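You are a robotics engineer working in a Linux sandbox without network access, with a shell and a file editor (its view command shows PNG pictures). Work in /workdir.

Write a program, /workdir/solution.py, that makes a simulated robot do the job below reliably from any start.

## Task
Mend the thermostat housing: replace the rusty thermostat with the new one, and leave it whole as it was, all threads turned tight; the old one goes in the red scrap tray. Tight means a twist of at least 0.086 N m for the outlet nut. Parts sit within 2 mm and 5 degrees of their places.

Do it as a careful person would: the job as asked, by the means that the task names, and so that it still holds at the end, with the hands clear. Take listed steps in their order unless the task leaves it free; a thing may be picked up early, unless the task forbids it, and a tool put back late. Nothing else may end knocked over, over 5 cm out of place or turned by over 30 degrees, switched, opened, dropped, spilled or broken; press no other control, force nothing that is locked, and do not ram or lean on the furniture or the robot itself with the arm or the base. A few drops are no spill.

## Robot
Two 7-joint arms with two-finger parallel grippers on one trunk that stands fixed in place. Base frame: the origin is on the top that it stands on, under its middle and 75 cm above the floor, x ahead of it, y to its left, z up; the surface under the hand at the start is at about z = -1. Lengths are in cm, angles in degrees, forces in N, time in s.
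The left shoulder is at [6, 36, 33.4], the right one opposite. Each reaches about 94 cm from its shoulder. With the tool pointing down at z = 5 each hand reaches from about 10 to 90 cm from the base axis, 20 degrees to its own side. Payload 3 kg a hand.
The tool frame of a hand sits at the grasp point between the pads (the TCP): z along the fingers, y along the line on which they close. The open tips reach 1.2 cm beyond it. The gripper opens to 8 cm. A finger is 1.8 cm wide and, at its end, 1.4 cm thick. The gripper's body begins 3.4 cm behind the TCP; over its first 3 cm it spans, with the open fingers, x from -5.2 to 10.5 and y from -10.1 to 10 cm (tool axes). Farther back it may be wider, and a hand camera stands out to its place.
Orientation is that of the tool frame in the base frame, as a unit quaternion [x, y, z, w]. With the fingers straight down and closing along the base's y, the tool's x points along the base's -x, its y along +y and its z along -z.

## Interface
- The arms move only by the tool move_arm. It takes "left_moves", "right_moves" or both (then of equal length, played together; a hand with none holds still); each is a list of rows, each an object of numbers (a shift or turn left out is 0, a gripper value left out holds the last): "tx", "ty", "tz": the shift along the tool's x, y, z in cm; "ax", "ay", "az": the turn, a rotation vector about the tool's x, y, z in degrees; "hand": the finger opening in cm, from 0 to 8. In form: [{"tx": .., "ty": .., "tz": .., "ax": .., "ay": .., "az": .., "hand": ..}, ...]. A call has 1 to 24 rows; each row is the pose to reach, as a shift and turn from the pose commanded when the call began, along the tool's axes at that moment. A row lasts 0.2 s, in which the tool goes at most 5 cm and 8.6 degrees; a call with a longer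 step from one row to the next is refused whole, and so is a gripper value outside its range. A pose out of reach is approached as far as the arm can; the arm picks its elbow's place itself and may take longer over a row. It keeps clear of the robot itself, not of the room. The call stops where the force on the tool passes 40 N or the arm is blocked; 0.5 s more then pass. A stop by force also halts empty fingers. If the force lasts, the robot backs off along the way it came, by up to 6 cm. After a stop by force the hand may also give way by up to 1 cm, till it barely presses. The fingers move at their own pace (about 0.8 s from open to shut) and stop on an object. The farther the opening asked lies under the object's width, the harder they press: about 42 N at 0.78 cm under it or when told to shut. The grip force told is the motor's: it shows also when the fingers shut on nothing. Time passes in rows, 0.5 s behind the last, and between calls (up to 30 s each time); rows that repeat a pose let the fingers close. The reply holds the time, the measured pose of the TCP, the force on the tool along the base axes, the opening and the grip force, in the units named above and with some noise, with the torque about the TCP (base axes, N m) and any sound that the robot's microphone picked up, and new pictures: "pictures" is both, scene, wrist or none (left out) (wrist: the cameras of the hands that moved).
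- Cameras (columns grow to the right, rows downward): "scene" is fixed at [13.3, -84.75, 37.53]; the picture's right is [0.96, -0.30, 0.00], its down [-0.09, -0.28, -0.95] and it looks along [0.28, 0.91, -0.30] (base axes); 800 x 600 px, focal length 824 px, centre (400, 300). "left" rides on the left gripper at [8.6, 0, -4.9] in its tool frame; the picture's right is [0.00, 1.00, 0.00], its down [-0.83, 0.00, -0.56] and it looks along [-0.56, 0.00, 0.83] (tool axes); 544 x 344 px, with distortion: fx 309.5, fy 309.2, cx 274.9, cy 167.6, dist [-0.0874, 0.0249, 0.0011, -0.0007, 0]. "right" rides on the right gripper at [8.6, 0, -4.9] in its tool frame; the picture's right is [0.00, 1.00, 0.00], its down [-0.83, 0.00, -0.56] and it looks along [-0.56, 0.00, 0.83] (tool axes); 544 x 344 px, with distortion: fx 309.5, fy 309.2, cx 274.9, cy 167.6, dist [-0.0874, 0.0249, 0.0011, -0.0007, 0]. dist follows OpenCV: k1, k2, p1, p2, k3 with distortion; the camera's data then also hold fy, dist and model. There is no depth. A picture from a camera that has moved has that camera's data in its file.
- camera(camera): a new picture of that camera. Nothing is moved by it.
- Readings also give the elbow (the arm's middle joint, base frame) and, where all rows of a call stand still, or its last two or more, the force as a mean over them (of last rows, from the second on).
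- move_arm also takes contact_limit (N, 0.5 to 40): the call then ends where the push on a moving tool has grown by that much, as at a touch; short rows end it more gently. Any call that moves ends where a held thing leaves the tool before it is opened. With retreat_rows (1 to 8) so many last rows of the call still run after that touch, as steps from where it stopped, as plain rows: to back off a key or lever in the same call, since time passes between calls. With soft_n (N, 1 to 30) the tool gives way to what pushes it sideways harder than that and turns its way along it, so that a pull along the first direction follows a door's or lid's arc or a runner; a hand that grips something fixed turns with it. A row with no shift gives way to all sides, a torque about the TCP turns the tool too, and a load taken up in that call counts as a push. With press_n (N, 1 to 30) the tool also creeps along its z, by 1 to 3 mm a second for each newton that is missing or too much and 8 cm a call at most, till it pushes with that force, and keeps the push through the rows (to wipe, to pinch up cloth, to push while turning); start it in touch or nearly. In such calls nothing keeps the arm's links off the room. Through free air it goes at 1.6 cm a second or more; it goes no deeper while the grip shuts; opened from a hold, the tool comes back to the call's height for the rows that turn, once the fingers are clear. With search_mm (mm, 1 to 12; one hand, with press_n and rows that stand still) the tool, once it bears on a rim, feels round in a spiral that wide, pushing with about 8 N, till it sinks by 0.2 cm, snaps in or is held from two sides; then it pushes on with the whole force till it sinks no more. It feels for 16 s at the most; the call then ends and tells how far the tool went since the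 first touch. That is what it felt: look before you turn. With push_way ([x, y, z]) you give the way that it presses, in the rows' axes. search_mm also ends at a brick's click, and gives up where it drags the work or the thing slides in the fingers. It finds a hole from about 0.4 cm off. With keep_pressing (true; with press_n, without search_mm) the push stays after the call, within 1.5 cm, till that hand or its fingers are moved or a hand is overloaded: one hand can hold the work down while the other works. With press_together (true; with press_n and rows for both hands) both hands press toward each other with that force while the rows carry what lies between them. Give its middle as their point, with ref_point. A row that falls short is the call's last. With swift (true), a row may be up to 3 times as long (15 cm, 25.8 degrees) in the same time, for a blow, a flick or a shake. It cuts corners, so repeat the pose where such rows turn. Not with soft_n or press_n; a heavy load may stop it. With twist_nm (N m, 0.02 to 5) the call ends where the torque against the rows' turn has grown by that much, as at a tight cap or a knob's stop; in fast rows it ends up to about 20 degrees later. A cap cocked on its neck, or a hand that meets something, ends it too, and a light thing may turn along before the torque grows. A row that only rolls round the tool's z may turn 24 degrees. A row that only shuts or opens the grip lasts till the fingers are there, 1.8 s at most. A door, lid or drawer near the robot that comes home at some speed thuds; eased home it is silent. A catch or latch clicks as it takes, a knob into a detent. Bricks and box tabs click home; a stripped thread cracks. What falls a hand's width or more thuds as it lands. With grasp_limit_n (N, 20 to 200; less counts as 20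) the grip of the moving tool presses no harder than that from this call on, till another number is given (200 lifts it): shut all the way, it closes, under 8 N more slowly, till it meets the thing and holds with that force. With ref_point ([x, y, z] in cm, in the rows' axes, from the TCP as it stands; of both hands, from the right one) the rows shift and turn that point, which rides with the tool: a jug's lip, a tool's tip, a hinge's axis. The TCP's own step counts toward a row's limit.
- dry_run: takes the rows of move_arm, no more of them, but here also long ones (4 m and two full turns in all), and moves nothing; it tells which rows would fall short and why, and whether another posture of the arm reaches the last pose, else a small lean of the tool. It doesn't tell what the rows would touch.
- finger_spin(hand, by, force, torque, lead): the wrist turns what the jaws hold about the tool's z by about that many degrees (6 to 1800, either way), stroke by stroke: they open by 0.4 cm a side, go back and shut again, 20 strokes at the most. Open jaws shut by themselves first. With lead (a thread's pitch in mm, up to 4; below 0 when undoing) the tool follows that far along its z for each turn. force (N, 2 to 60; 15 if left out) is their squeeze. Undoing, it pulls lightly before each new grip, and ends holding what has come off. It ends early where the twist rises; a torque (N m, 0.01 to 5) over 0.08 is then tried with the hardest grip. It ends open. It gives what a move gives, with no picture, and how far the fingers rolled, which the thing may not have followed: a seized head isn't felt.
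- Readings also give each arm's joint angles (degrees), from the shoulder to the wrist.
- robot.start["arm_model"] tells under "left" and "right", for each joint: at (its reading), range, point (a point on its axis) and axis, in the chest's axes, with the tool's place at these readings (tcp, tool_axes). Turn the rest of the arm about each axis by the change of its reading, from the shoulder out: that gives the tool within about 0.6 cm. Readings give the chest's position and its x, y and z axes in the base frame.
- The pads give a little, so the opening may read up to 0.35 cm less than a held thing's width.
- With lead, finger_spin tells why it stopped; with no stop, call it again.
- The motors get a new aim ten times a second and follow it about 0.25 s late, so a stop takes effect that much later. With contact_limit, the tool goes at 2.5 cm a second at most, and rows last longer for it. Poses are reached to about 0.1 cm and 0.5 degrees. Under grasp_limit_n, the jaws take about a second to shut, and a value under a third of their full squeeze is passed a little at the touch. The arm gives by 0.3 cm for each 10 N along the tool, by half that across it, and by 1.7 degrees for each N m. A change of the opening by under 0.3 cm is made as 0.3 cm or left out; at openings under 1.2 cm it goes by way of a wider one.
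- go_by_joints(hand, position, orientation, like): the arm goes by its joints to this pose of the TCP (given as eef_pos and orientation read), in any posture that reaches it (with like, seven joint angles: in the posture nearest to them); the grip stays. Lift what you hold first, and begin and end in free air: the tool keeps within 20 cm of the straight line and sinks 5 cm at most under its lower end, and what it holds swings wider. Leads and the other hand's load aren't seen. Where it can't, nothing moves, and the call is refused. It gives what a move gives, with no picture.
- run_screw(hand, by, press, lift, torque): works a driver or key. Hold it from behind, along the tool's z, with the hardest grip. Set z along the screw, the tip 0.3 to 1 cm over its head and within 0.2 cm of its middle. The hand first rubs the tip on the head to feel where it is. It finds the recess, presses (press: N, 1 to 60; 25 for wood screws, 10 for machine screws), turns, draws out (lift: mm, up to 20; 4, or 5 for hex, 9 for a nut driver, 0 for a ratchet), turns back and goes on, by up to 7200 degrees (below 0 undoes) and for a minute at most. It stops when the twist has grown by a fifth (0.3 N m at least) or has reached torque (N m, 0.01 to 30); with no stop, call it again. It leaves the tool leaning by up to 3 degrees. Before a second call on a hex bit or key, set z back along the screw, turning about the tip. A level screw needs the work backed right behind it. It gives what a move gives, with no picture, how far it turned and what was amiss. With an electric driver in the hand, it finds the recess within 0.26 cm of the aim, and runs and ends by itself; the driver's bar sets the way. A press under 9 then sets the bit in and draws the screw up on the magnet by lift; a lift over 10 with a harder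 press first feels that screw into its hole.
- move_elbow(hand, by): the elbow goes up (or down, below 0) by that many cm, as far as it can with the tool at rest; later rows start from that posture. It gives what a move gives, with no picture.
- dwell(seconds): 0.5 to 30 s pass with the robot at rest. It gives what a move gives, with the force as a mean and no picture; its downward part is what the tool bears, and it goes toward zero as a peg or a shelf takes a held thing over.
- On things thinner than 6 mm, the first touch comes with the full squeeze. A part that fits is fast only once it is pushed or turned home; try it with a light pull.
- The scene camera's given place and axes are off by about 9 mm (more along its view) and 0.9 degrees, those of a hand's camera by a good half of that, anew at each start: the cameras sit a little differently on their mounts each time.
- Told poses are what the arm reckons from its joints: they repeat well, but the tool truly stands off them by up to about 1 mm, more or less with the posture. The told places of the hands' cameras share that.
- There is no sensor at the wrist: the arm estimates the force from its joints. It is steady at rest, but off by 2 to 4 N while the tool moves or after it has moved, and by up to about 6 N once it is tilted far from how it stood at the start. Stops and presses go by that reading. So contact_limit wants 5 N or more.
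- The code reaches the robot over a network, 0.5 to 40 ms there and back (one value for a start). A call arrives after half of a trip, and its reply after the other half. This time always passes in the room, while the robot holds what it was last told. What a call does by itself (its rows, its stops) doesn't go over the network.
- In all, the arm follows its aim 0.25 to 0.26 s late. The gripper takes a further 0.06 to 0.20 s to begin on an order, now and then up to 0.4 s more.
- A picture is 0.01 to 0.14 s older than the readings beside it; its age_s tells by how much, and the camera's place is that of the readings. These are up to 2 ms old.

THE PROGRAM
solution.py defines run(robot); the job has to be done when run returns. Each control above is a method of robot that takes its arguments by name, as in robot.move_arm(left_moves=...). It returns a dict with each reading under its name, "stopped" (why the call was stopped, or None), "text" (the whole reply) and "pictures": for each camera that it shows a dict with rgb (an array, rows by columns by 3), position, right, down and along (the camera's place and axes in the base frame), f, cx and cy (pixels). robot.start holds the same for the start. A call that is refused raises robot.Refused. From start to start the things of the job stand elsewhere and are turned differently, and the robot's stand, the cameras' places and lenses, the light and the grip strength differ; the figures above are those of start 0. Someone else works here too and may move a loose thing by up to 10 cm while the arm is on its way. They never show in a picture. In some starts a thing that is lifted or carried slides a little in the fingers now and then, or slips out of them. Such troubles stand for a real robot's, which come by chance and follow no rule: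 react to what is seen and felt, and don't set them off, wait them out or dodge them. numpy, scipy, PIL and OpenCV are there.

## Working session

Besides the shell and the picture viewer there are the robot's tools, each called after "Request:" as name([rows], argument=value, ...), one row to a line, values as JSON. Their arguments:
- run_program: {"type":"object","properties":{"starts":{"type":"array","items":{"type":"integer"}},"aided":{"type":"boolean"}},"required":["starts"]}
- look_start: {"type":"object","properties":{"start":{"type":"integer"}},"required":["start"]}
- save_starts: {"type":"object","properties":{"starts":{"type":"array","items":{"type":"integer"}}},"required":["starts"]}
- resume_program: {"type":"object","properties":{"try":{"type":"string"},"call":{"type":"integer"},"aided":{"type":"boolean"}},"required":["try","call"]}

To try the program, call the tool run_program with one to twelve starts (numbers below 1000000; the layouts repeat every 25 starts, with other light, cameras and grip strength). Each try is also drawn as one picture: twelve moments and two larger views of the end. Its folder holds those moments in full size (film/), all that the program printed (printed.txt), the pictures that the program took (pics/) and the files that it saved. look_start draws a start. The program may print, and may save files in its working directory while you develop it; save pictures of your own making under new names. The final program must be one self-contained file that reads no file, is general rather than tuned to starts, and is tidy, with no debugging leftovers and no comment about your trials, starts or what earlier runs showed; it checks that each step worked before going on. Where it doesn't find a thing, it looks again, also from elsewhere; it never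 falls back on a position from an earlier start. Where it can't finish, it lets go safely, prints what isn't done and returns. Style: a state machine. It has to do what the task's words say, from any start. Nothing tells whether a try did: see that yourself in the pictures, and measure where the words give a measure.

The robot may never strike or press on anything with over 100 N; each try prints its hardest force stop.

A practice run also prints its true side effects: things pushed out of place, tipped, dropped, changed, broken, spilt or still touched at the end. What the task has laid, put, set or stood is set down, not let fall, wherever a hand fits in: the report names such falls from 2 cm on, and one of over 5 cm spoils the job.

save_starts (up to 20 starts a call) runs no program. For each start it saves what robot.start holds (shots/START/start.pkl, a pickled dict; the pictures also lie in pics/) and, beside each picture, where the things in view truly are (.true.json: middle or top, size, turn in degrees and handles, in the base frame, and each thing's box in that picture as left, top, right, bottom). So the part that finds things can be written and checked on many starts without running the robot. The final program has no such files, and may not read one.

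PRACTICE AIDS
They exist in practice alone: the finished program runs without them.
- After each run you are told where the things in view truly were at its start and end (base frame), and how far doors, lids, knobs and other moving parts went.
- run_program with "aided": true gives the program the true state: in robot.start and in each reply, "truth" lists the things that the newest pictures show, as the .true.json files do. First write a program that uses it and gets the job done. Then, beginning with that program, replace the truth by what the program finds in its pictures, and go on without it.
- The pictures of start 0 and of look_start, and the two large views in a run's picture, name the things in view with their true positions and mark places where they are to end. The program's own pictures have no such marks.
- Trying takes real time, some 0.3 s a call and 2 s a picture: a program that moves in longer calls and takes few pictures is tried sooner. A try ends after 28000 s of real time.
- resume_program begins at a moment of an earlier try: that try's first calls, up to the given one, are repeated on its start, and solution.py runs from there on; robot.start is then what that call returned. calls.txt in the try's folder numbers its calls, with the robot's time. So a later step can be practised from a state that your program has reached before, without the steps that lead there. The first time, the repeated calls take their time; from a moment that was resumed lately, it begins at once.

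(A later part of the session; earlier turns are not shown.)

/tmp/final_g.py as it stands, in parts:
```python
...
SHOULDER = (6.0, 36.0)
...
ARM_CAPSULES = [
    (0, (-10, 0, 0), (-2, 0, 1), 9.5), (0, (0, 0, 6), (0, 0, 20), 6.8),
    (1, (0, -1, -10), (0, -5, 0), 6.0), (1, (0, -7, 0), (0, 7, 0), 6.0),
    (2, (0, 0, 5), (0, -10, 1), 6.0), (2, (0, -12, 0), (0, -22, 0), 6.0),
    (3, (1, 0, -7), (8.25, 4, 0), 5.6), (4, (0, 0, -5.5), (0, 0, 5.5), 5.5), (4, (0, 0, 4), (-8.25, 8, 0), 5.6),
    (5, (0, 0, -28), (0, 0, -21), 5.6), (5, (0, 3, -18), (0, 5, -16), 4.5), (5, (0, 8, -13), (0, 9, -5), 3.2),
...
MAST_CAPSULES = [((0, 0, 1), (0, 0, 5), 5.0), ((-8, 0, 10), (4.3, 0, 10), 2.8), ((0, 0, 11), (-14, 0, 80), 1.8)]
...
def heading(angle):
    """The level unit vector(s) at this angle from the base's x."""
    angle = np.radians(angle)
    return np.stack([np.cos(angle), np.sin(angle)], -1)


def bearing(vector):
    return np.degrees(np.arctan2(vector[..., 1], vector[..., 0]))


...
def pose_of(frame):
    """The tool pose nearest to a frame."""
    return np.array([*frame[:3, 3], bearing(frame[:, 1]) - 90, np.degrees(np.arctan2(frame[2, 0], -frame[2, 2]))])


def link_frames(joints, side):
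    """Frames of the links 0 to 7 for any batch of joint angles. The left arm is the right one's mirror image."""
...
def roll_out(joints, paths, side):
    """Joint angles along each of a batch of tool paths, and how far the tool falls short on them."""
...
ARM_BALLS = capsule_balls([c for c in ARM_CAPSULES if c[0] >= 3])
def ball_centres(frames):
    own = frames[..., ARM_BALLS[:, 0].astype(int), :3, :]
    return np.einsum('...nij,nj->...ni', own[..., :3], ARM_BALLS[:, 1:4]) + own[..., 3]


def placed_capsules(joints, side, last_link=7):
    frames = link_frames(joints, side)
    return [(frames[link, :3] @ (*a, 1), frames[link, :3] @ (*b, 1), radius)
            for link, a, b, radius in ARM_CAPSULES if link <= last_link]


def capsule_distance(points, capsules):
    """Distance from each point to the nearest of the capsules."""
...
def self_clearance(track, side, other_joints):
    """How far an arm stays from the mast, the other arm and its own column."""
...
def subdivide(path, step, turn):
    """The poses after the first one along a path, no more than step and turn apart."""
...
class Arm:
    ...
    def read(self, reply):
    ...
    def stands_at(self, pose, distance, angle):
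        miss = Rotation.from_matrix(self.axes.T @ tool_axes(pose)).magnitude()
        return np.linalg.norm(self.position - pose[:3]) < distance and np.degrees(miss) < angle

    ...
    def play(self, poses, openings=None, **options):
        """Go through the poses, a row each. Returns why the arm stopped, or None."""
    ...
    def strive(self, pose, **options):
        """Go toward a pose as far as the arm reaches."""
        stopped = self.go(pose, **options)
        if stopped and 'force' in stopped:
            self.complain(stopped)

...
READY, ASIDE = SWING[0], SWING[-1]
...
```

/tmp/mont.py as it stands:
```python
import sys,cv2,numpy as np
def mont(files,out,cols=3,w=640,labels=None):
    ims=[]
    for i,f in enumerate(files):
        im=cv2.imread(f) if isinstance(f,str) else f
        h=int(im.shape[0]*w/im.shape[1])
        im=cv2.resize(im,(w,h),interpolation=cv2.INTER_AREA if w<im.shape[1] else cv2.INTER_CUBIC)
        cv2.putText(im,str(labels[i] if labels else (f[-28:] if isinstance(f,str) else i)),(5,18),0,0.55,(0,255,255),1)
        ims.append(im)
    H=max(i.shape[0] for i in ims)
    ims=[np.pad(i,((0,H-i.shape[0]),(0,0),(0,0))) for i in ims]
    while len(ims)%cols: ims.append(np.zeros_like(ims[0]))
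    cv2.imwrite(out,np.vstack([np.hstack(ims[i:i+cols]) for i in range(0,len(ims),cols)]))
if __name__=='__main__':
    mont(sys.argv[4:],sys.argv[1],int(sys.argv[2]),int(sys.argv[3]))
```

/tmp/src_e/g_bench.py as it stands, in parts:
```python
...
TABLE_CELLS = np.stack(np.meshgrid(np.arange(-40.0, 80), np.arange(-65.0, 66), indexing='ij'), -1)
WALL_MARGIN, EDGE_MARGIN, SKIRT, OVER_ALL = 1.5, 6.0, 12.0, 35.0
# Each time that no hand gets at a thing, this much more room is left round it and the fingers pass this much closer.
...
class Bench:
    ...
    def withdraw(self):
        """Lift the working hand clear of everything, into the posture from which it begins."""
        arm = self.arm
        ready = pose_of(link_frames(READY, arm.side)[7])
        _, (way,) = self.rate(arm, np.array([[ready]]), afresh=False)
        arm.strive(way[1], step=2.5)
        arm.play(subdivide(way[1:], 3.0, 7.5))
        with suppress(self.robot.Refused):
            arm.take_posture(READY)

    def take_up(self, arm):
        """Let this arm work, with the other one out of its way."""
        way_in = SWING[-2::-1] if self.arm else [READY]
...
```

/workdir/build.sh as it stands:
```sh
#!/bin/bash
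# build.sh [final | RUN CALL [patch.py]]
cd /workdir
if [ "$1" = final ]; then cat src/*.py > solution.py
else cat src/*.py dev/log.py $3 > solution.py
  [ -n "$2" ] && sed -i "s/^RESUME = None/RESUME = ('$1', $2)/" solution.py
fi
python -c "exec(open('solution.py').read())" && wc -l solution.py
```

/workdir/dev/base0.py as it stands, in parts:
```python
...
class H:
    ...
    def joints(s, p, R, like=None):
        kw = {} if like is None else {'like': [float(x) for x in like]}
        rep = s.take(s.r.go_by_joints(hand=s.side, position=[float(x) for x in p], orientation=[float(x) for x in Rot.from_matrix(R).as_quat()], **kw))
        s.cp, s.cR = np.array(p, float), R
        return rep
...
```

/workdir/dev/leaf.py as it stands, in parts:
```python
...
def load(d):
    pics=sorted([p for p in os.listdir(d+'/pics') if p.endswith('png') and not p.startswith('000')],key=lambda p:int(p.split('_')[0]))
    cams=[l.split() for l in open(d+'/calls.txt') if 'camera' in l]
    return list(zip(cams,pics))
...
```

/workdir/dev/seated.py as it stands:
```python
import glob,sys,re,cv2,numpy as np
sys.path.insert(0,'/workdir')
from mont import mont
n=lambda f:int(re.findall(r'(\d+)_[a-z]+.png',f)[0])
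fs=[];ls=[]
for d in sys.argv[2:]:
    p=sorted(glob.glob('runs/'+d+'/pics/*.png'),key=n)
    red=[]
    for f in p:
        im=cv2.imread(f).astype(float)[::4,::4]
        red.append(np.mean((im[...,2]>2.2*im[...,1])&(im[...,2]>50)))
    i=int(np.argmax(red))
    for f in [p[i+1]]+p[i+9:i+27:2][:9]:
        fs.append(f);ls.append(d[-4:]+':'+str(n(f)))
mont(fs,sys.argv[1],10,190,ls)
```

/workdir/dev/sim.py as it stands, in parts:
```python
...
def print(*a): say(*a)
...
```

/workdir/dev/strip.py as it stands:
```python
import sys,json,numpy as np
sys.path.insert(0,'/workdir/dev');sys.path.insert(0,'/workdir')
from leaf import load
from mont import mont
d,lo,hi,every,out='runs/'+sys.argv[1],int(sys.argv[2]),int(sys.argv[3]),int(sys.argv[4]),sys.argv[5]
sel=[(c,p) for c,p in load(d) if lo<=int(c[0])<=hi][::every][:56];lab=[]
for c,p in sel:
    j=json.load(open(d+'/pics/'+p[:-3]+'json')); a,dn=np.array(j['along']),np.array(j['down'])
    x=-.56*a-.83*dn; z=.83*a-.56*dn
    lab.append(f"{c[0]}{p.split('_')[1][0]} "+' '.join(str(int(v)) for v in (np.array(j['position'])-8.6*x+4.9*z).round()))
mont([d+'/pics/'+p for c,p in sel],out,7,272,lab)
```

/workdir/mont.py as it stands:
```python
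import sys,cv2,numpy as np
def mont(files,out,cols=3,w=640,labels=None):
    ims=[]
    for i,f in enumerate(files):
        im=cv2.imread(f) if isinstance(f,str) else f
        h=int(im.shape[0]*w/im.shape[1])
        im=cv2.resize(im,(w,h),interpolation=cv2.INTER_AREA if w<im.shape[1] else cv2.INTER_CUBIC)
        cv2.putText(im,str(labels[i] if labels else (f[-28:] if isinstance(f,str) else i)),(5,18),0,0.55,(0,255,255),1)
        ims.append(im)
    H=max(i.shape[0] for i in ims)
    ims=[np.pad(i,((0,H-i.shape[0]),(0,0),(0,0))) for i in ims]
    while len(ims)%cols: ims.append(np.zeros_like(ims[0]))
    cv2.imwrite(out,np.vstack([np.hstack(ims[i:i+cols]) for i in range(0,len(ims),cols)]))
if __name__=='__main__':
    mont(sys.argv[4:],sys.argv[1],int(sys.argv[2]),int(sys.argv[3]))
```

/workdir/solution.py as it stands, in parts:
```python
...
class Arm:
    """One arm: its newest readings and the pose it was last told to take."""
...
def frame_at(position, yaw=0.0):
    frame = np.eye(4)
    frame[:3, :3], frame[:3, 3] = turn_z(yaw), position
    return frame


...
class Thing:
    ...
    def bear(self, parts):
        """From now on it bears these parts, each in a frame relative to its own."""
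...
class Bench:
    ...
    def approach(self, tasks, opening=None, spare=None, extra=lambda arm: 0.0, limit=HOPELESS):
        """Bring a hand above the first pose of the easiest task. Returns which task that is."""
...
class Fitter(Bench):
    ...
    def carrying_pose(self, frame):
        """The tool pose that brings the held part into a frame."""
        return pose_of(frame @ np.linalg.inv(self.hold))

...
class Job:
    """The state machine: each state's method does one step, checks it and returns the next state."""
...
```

```bash
cd /workdir && cp /tmp/final_g.py solution.py && cmp solution.py runs/076_start8001/solution.py && echo restored && tail -4 solution.py && export OMP_NUM_THREADS=1 OPENBLAS_NUM_THREADS=1 && cat > /tmp/chk.py <<'EOF'
exec(open('/workdir/solution.py').read())
np.set_printoptions(precision=1, suppress=True, linewidth=200)
q = np.array([151, -25.5, -108.7, 162.3, -70.3, 25.6, -130.9]); left = np.array([-84.8, -0.1, -5.2, 110.1, 0.1, 69.9, 0.0])
p = np.array([22, -8, 6.6, -120.3, 0])
for name, d in dict(up=(0, 0, 14, 0, 0), out=(4, 7, 14, 0, 0), out2=(2, 3.5, 14, 0, 0)).items():
    path = np.linspace(p, p + d, 8)[None]
    track, short = roll_out(q, path, 'right')
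    print(name, self_clearance(track, 'right', left)[0], short.max(), track[0, :, 3], track[0, -1])
fr = link_frames(q, 'right'); c = ball_centres(fr)
print('mast', (capsule_distance(c, MAST_CAPSULES) - ARM_BALLS[:, 4]).min())
for link in range(3):
    caps = [k for k, a in zip(placed_capsules(q, 'right'), ARM_CAPSULES) if a[0] == link]
    g = capsule_distance(c, caps) - ARM_BALLS[:, 4]
    print(link, [(l, round(g[ARM_BALLS[:, 0] == l].min(), 1)) for l in (5, 6, 7)])
print([f[:3, 3].round(1) for f in fr])
print(pose_of(link_frames(READY, 'right')[7]))
EOF
python /tmp/chk.py; python dev/seated.py view/seat.png 076_start8004
```

```text
restored


def run(robot):
    Job(robot).work(State.SURVEY)
up [[ 6.6  7.1  8.   9.  10.3 11.7 12.8 13.4]] 0.010777466411731185 [162.2 164.2 165.3 165.8 165.8 165.6 165.1 164.3] [ 111.5  -46.8  -58.8  164.3  -48.6   56.2 -144.3]
out [[ 6.6  7.4  8.5  9.9 11.5 13.2 15.1 17. ]] 0.006298658352161652 [162.2 162.2 161.4 159.9 158.  155.9 153.5 150.9] [ 129.3  -36.1  -72.   150.9  -45.4   51.9 -146.4]
out2 [[ 6.6  7.2  8.2  9.4 10.7 12.2 13.8 15.5]] 0.00802235422738352 [162.2 163.2 163.4 162.9 162.  160.8 159.3 157.7] [ 120.   -40.8  -64.8  157.7  -47.3   53.6 -145. ]
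mast 6.60687370300293
0 [(5, np.float64(10.1)), (6, np.float64(18.6)), (7, np.float64(19.4))]
1 [(5, np.float64(2.2)), (6, np.float64(12.4)), (7, np.float64(19.6))]
2 [(5, np.float64(7.8)), (6, np.float64(22.7)), (7, np.float64(29.6))]
[array([  6., -36.,   0.]), array([  6. , -36. ,  33.4]), array([  6. , -36. ,  33.4]), array([ 17.9, -42.6,  61.9]), array([ 23.8, -36.9,  60.8]), array([ 24.9, -16.4,  27.3]), array([ 24.9, -16.4,  27.3]), array([22. , -8.1,  6.6])]
[27.6  1.4 37.7 60.  -0. ]
```

View /workdir/view/seat.png

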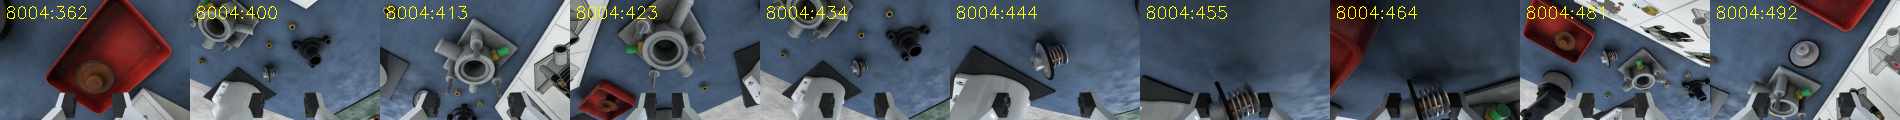

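```bash
cd /workdir && export OMP_NUM_THREADS=1 OPENBLAS_NUM_THREADS=1 && cp -r src /tmp/src_g && python - <<'EOF'
p = 'src/g_bench.py'
s = open(p).read()
old = """        arm.strive(way[1], step=2.5)
        arm.play(subdivide(way[1:], 3.0, 7.5))
"""
new = """        arm.strive(way[1], step=2.5)
        if not arm.stands_at(way[1], 2.0, 8.0):
            # A tightly folded arm rises only on a slant that leads away from its shoulder.
            way[1:3, :2] += UNFOLDING * heading(bearing(way[1, :2] - np.multiply(SHOULDER, (1, arm.sign))))
            arm.strive(way[1], step=0.5, contact_limit=10)
        arm.play(subdivide(way[1:], 3.0, 7.5))
"""
assert s.count(old) == 1
s = s.replace(old, new)
old = "WALL_MARGIN, EDGE_MARGIN, SKIRT, OVER_ALL = 1.5, 6.0, 12.0, 35.0"
assert s.count(old) == 1
s = s.replace(old, "WALL_MARGIN, EDGE_MARGIN, SKIRT, OVER_ALL, UNFOLDING = 1.5, 6.0, 12.0, 35.0, 5.0")
open(p, 'w').write(s)
EOF
for d in runs/076_start*; do echo $d $(ls -tr $d/pics | head -1 | xargs -I{} date -r $d/pics/{} +%T) $(ls -t $d/pics | head -1 | xargs -I{} date -r $d/pics/{} +%T); done
for d in runs/*_start*; do n=${d##*start}; if [ $((n % 25)) = 23 ] && ls $d/ck*.pkl >/dev/null 2>&1; then echo $d $(ls $d | grep ck | tr '\n' ' '); fi; done | tail -3
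sed -n '/def set_table/,/def free_places/p' src/g_bench.py; python dev/strip.py 076_start8004 495 640 2 view/m.png
```

```text
runs/076_start8001 00:00:00 00:00:00
runs/076_start8002 00:00:00 00:00:00
runs/076_start8003 00:00:00 00:00:00
runs/076_start8004 00:00:00 00:00:00
runs/076_start8009 00:00:00 00:00:00
runs/076_start8012 00:00:00 00:00:00
runs/076_start8013 00:00:00 00:00:00
runs/076_start8014 00:00:00 00:00:00
runs/076_start8015 00:00:00 00:00:00
runs/076_start8016 00:00:00 00:00:00
runs/076_start8019 00:00:00 00:00:00
runs/076_start8023 00:00:00 00:00:00
runs/066_start4023 ck0.pkl ck1057.pkl ck1075.pkl ck1077.pkl ck1079.pkl ck1109.pkl ck1133.pkl ck132.pkl ck14.pkl ck191.pkl ck254.pkl ck272.pkl ck274.pkl ck276.pkl ck291.pkl ck315.pkl ck33.pkl ck375.pkl ck401.pkl ck403.pkl ck405.pkl ck437.pkl ck491.pkl ck51.pkl ck522.pkl ck558.pkl ck64.pkl ck679.pkl ck713.pkl ck859.pkl ck936.pkl
runs/067_start4023 ck1009.pkl ck1015.pkl ck406.pkl ck440.pkl ck442.pkl ck475.pkl ck546.pkl ck550.pkl ck552.pkl ck554.pkl ck559.pkl ck561.pkl ck588.pkl ck663.pkl ck667.pkl ck669.pkl ck695.pkl ck731.pkl ck736.pkl ck738.pkl ck764.pkl ck801.pkl ck805.pkl ck807.pkl ck833.pkl ck869.pkl ck873.pkl ck875.pkl ck902.pkl ck938.pkl ck943.pkl ck945.pkl ck972.pkl
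runs/068_start4023 ck406.pkl ck440.pkl ck468.pkl ck470.pkl ck501.pkl ck527.pkl
    def set_table(self, height):
        """All the things stand on a table of this height."""
        self.table = height
        for thing in self.things:
            thing.frame = frame_at((*thing.place[:2], height), thing.yaw)
        self.workplace.frame = self.work.frame

    def cells(self):
        return np.dstack([TABLE_CELLS, np.full(TABLE_CELLS.shape[:2], self.table)])

    def overhang(self, points):
        """How far the points lie beyond each of the table's edges."""
        return points[..., :2] @ self.edges[:, :2].T + self.edges[:, 2]

    def map_table(self, pictures, board):
        """Note which cells are table top with nothing tall on it, and the wall along its edge behind a board."""
        cells = self.cells()
        bare = [plan_view([picture], cells, ['table'])[0] > 0.5 for picture in pictures]
        covered = [thing.distance(cells) < 1.5 for thing in self.things if thing is not board]
        self.bare = ndimage.binary_opening(ndimage.binary_closing(np.any(bare + covered, 0)))
        self.edges = ConvexHull(TABLE_CELLS[self.bare]).equations
        edges = self.edges[self.edges[:, :2] @ heading(board.yaw) > 0.85]
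        self.wall = edges[np.argmax(edges @ (*carried(board.frame, board.corners)[:, :2].mean(0), 1))]

    def free_places(self, thing, margin, near, count, apart):
```

View /workdir/view/m.png

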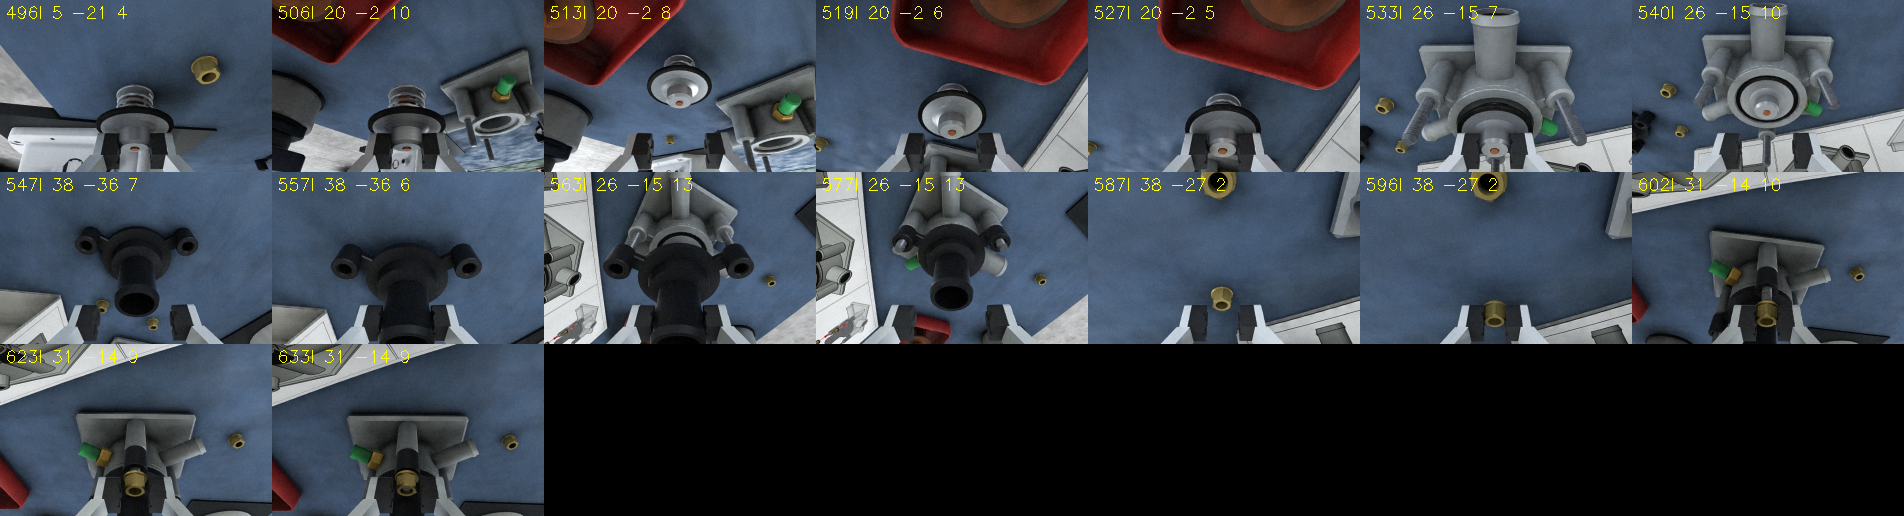

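```bash
cd /workdir && export OMP_NUM_THREADS=1 OPENBLAS_NUM_THREADS=1 && cat src/*.py > /tmp/final_h.py && cp /tmp/final_h.py solution.py && cat >> solution.py <<'EOF'

import pickle, traceback
class Loader(pickle.Unpickler):
    def persistent_load(s, i): return None if i == 'robot' else globals()[i]
def old_job():
    return Loader(open('/workdir/runs/066_start4023/ck33.pkl', 'rb')).load()[0]
def run(robot):
    np.set_printoptions(precision=1, suppress=True, linewidth=200)
    old, job = old_job(), Job(robot)
    b = job.bench
    b.bare, b.edges, b.wall, b.table, b.arm = old.bench.bare, old.bench.edges, old.bench.wall, -0.45, b.arms[1]
    def at(x, y, yaw, mid=(0, 0, 0)): return frame_at((x, y, b.table), yaw + 90) @ frame_at(-np.array(mid))
    job.housing.frame = b.workplace.frame = at(25.5, 15.3, 91, (-.63, -.43, 0))
    job.housing.bear({job.new: job.seats[job.new]})
    job.tray.frame, job.leaflet.frame = at(3.3, -13.8, -173), old.leaflet.frame
    for nut, p in zip(job.nuts, [(26.1, -1, -90), (20, 1.1, 150), (30, 30, -150)]):
        nut.frame = at(*p)
    b.things = [job.housing, job.tray, job.leaflet, *job.nuts]
    job.outlet.frame = at(20.7, -8.05, 90, (1.25, 0, -1.0))
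    b.held, b.hold = job.outlet, np.linalg.inv(b.arm.frame) @ job.outlet.frame
    read = Arm.read
    def told(a, reply):
        r = read(a, reply)
        print(pose_of(a.frame), 'q', a.joints, 'F', a.force, 'gap', a.gap, r)
        return r
    Arm.read = told
    try:
        b.approach([[b.carrying_pose(job.housing.frame @ job.seats[job.outlet])]], None, job.housing)
        print('arrived', b.arm.pose, 'housing', job.housing.place)
    except Exception:
        print(traceback.format_exc()[-900:])
EOF
python -c "
exec(open('solution.py').read()); j = old_job(); print(j.bench.wall, j.leaflet.place)"
```

```text
[ -0.99227788  -0.12403473 -33.86148254] [-13.04603429  -8.96356421  -0.34193304]
```

Request:
resume_program(try="076_start8023", call=431)

```text
start 8023: the program ran to its end; ended at 805 s after 9 calls; force stops 0; side effects: th outlet is still touched; picture: runs/078_start8023/film.png
truly, at the start (base frame, cm): thermostat housing middle [16.5, 10.7, 3.7], turned 119.0 degrees; new thermostat middle [-1.4, 19.8, 1.7], turned 123.0 degrees; water outlet middle [15.1, 9.4, 7.8], turned 119.0 degrees; outlet nut middle [11.8, 7.5, 7.3], turned 119.0 degrees; outlet nut middle [20.4, 7.4, 7.3], turned 119.0 degrees; outlet nut middle [16.2, 15.0, 7.3], turned 119.0 degrees
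truly, at the end (base frame, cm): thermostat housing middle [25.5, 15.3, 3.7], turned 91.0 degrees; new thermostat middle [24.9, 14.8, 3.9], turned -31.0 degrees; water outlet middle [23.6, 14.9, 13.9], turned 90.0 degrees; outlet nut middle [26.1, -1.0, 0.1], turned -90.0 degrees; outlet nut middle [30.0, 30.0, 0.1], turned -150.0 degrees; rusty thermostat middle [5.3, -13.6, 2.1], turned 117.0 degrees; red scrap tray middle [3.3, -13.8, 1.1], turned -173.0 degrees; cylinder head middle [16.7, 117.3, 6.8], turned 88.0 degrees
[  21.9   -8.     6.7 -120.3   -0.1] q [ 151.   -25.5 -108.7  162.3  -70.3   25.6 -130.9] F [-1.   0.5 -0.9] gap 3.26 None
[  24.4   -3.7   15.7 -120.3   -0.1] q [ 130.3  -35.   -78.8  157.1  -52.9   44.6 -142.6] F [-0.7 -1.9 -1.1] gap 3.26 None
[27.6  1.3 37.6 60.3 -0.3] q [107.2 -30.5 -41.3 134.6 -20.5  70.2  16.9] F [-0.1 -0.7  1. ] gap 3.26 None
[27.6  1.3 37.6 60.3 -0.3] q [107.1 -30.5 -41.2 134.6 -20.5  70.2  16.9] F [ 0.4 -0.1  0.9] gap 3.26 None
[27.6  1.4 37.7 60.  -0. ] q [ 58.5 -22.    1.5 135.    0.4  66.9  -0.3] F [ 0.  -0.5  2.1] gap 3.26 None
[27.6  1.4 37.6 60.  -0.2] q [ 58.6 -22.    1.1 135.1   0.8  66.7  -0.6] F [-0.1 -0.4  2.3] gap 3.26 None
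[  25.2   13.    16.8 -145.2   -0.3] q [  65.6   10.6    2.9  131.9   -0.7   37.7 -145.8] F [ 0.5 -0.9  1.2] gap 3.26 None
[  24.8   14.9   15.7 -119.5   -0.2] q [  66.5   14.2    3.1  128.6   -0.5   37.4 -170.6] F [ 0.8 -1.8  1.6] gap 3.26 None
arrived [ 24.9  14.9  15.7 240.7  -0.1] housing [24.9 14.9 -0.5]
```

```bash
cd /workdir && cp solution.py /tmp/probe_h.py && cp /tmp/final_g.py solution.py
```

```text
(no output)
```

```bash
cd /workdir && python - <<'EOF'
p = 'src/g_bench.py'
s = open(p).read()
s = s.replace("WALL_MARGIN, EDGE_MARGIN, SKIRT, OVER_ALL, UNFOLDING = 1.5, 6.0, 12.0, 35.0, 5.0",
              "WALL_MARGIN, EDGE_MARGIN, SKIRT, OVER_ALL = 1.5, 6.0, 12.0, 35.0\n"
              "# The elbow angle from which an arm counts as tightly folded, and how far out its hand goes to unfold it.\n"
              "FOLDED, UNFOLDING = 150, 5.0")
old = "if not arm.stands_at(way[1], 2.0, 8.0):"
assert s.count(old) == 1
s = s.replace(old, "if arm.joints[3] > FOLDED and not arm.stands_at(way[1], 2.0, 8.0):")
open(p, 'w').write(s)
EOF
n=$(wc -l < /tmp/final_h.py); tail -n +$((n+1)) /tmp/probe_h.py | sed "s/^        print('arrived'.*/&\n        b.withdraw(); print('withdrawn')/" > /tmp/probe_tail.py
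cat src/*.py > /tmp/final_h.py && cat /tmp/final_h.py /tmp/probe_tail.py > solution.py && diff /tmp/final_g.py /tmp/final_h.py; tail -7 solution.py
```

```text
837a838,839
> # The elbow angle from which an arm counts as tightly folded, and how far out its hand goes to unfold it.
> FOLDED, UNFOLDING = 150, 5.0
1049a1052,1055
>         if arm.joints[3] > FOLDED and not arm.stands_at(way[1], 2.0, 8.0):
>             # A tightly folded arm rises only on a slant that leads away from its shoulder.
>             way[1:3, :2] += UNFOLDING * heading(bearing(way[1, :2] - np.multiply(SHOULDER, (1, arm.sign))))
>             arm.strive(way[1], step=0.5, contact_limit=10)
    Arm.read = told
    try:
        b.approach([[b.carrying_pose(job.housing.frame @ job.seats[job.outlet])]], None, job.housing)
        print('arrived', b.arm.pose, 'housing', job.housing.place)
        b.withdraw(); print('withdrawn')
    except Exception:
        print(traceback.format_exc()[-900:])
```

Request:
resume_program(try="076_start8023", call=431)

```text
start 8023: the program ran to its end; ended at 813 s after 13 calls; force stops 0; side effects: th outlet is still touched; picture: runs/079_start8023/film.png
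truly, at the start (base frame, cm): thermostat housing middle [16.5, 10.7, 3.7], turned 119.0 degrees; new thermostat middle [-1.4, 19.8, 1.7], turned 123.0 degrees; water outlet middle [15.1, 9.4, 7.8], turned 119.0 degrees; outlet nut middle [11.8, 7.5, 7.3], turned 119.0 degrees; outlet nut middle [20.4, 7.4, 7.3], turned 119.0 degrees; outlet nut middle [16.2, 15.0, 7.3], turned 119.0 degrees
truly, at the end (base frame, cm): thermostat housing middle [25.5, 15.3, 3.7], turned 91.0 degrees; new thermostat middle [24.9, 14.8, 3.9], turned -31.0 degrees; water outlet middle [28.8, 1.4, 35.9], turned -90.0 degrees; outlet nut middle [26.1, -1.0, 0.1], turned -90.0 degrees; outlet nut middle [20.0, 1.1, 0.1], turned 150.0 degrees; outlet nut middle [30.0, 30.0, 0.1], turned -150.0 degrees; rusty thermostat middle [5.3, -13.6, 2.1], turned 117.0 degrees; cylinder head middle [16.7, 117.3, 6.8], turned 88.0 degrees
[  21.9   -8.     6.7 -120.3   -0.1] q [ 151.   -25.5 -108.7  162.3  -70.3   25.6 -130.9] F [-1.   0.5 -0.9] gap 3.26 None
[  24.5   -3.8   15.7 -120.3   -0.1] q [ 130.2  -35.1  -78.7  157.1  -52.9   44.7 -142.6] F [-0.9 -1.9 -1.2] gap 3.26 None
[27.7  1.3 37.6 60.1 -0.1] q [106.6 -30.2 -40.9 134.5 -20.2  70.3  16.8] F [-0.1 -0.8  0.6] gap 3.26 None
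[27.7  1.3 37.6 60.2 -0.2] q [106.7 -30.2 -40.9 134.5 -20.2  70.3  16.7] F [ 0.  -0.7  0.5] gap 3.26 None
[27.6  1.4 37.7 59.9 -0.3] q [ 58.5 -22.2   1.3 135.3   0.6  66.7  -0.4] F [ 0.2 -0.3  2.3] gap 3.26 None
[27.6  1.3 37.7 59.9 -0.3] q [ 58.6 -22.2   1.3 135.3   0.5  66.8  -0.4] F [ 0.2 -0.3  2.2] gap 3.26 None
[  25.1   12.9   16.8 -145.2   -0.4] q [  65.5   10.6    3.1  132.    -0.3   37.7 -146.1] F [ 0.7 -1.   1. ] gap 3.26 None
[  24.8   14.8   15.6 -119.4   -0.6] q [  66.2   14.3    3.5  128.5   -1.4   37.8 -170. ] F [ 0.  -2.2  1.6] gap 3.26 None
arrived [ 24.9  14.9  15.7 240.7  -0.1] housing [24.9 14.9 -0.5]
[  24.8   14.8   15.7 -119.1   -0.6] q [  66.1   14.2    3.5  128.5   -1.4   37.9 -170.3] F [-0.6 -2.1  1.3] gap 3.26 None
[27.1  3.3 34.6 86.1  0.1] q [ 59.8 -17.9   1.8 135.9   0.6  62.2 -24.9] F [-0.1 -0.8 -0.1] gap 3.26 None
[27.6  1.4 37.7 60.2  0.3] q [ 55.2 -21.8   4.3 134.7   2.   67.4  -1.8] F [-0.6  0.4 -0.5] gap 3.26 None
[27.6  1.4 37.6 59.7 -0.2] q [ 57.  -22.1   2.6 135.2   1.3  66.8  -0.8] F [-1.  -0.2  0.3] gap 3.26 None
withdrawn
```

```bash
cd /workdir && ./build.sh final && cmp solution.py /tmp/final_h.py && echo "final in place"; awk 'length>120' solution.py | wc -l; grep -nE "pickle|open\(|truth|traceback|/workdir|/tmp" solution.py; grep -n "print(" solution.py; grep -c "^def run" solution.py; diff runs/076_start8001/solution.py solution.py
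```

```text
2039 solution.py
final in place
0
1942:        print('Done. Twists of the nuts:', ', '.join(f'{twist:.2f} N m' for twist in self.twists.values()))
2023:        print('Not done:', ', '.join(step for step in done if not done[step]) or 'taking the hand clear')
2031:                print(f'{state.name}: {trouble}')
1
837a838,839
> # The elbow angle from which an arm counts as tightly folded, and how far out its hand goes to unfold it.
> FOLDED, UNFOLDING = 150, 5.0
1049a1052,1055
>         if arm.joints[3] > FOLDED and not arm.stands_at(way[1], 2.0, 8.0):
>             # A tightly folded arm rises only on a slant that leads away from its shoulder.
>             way[1:3, :2] += UNFOLDING * heading(bearing(way[1, :2] - np.multiply(SHOULDER, (1, arm.sign))))
>             arm.strive(way[1], step=0.5, contact_limit=10)
```

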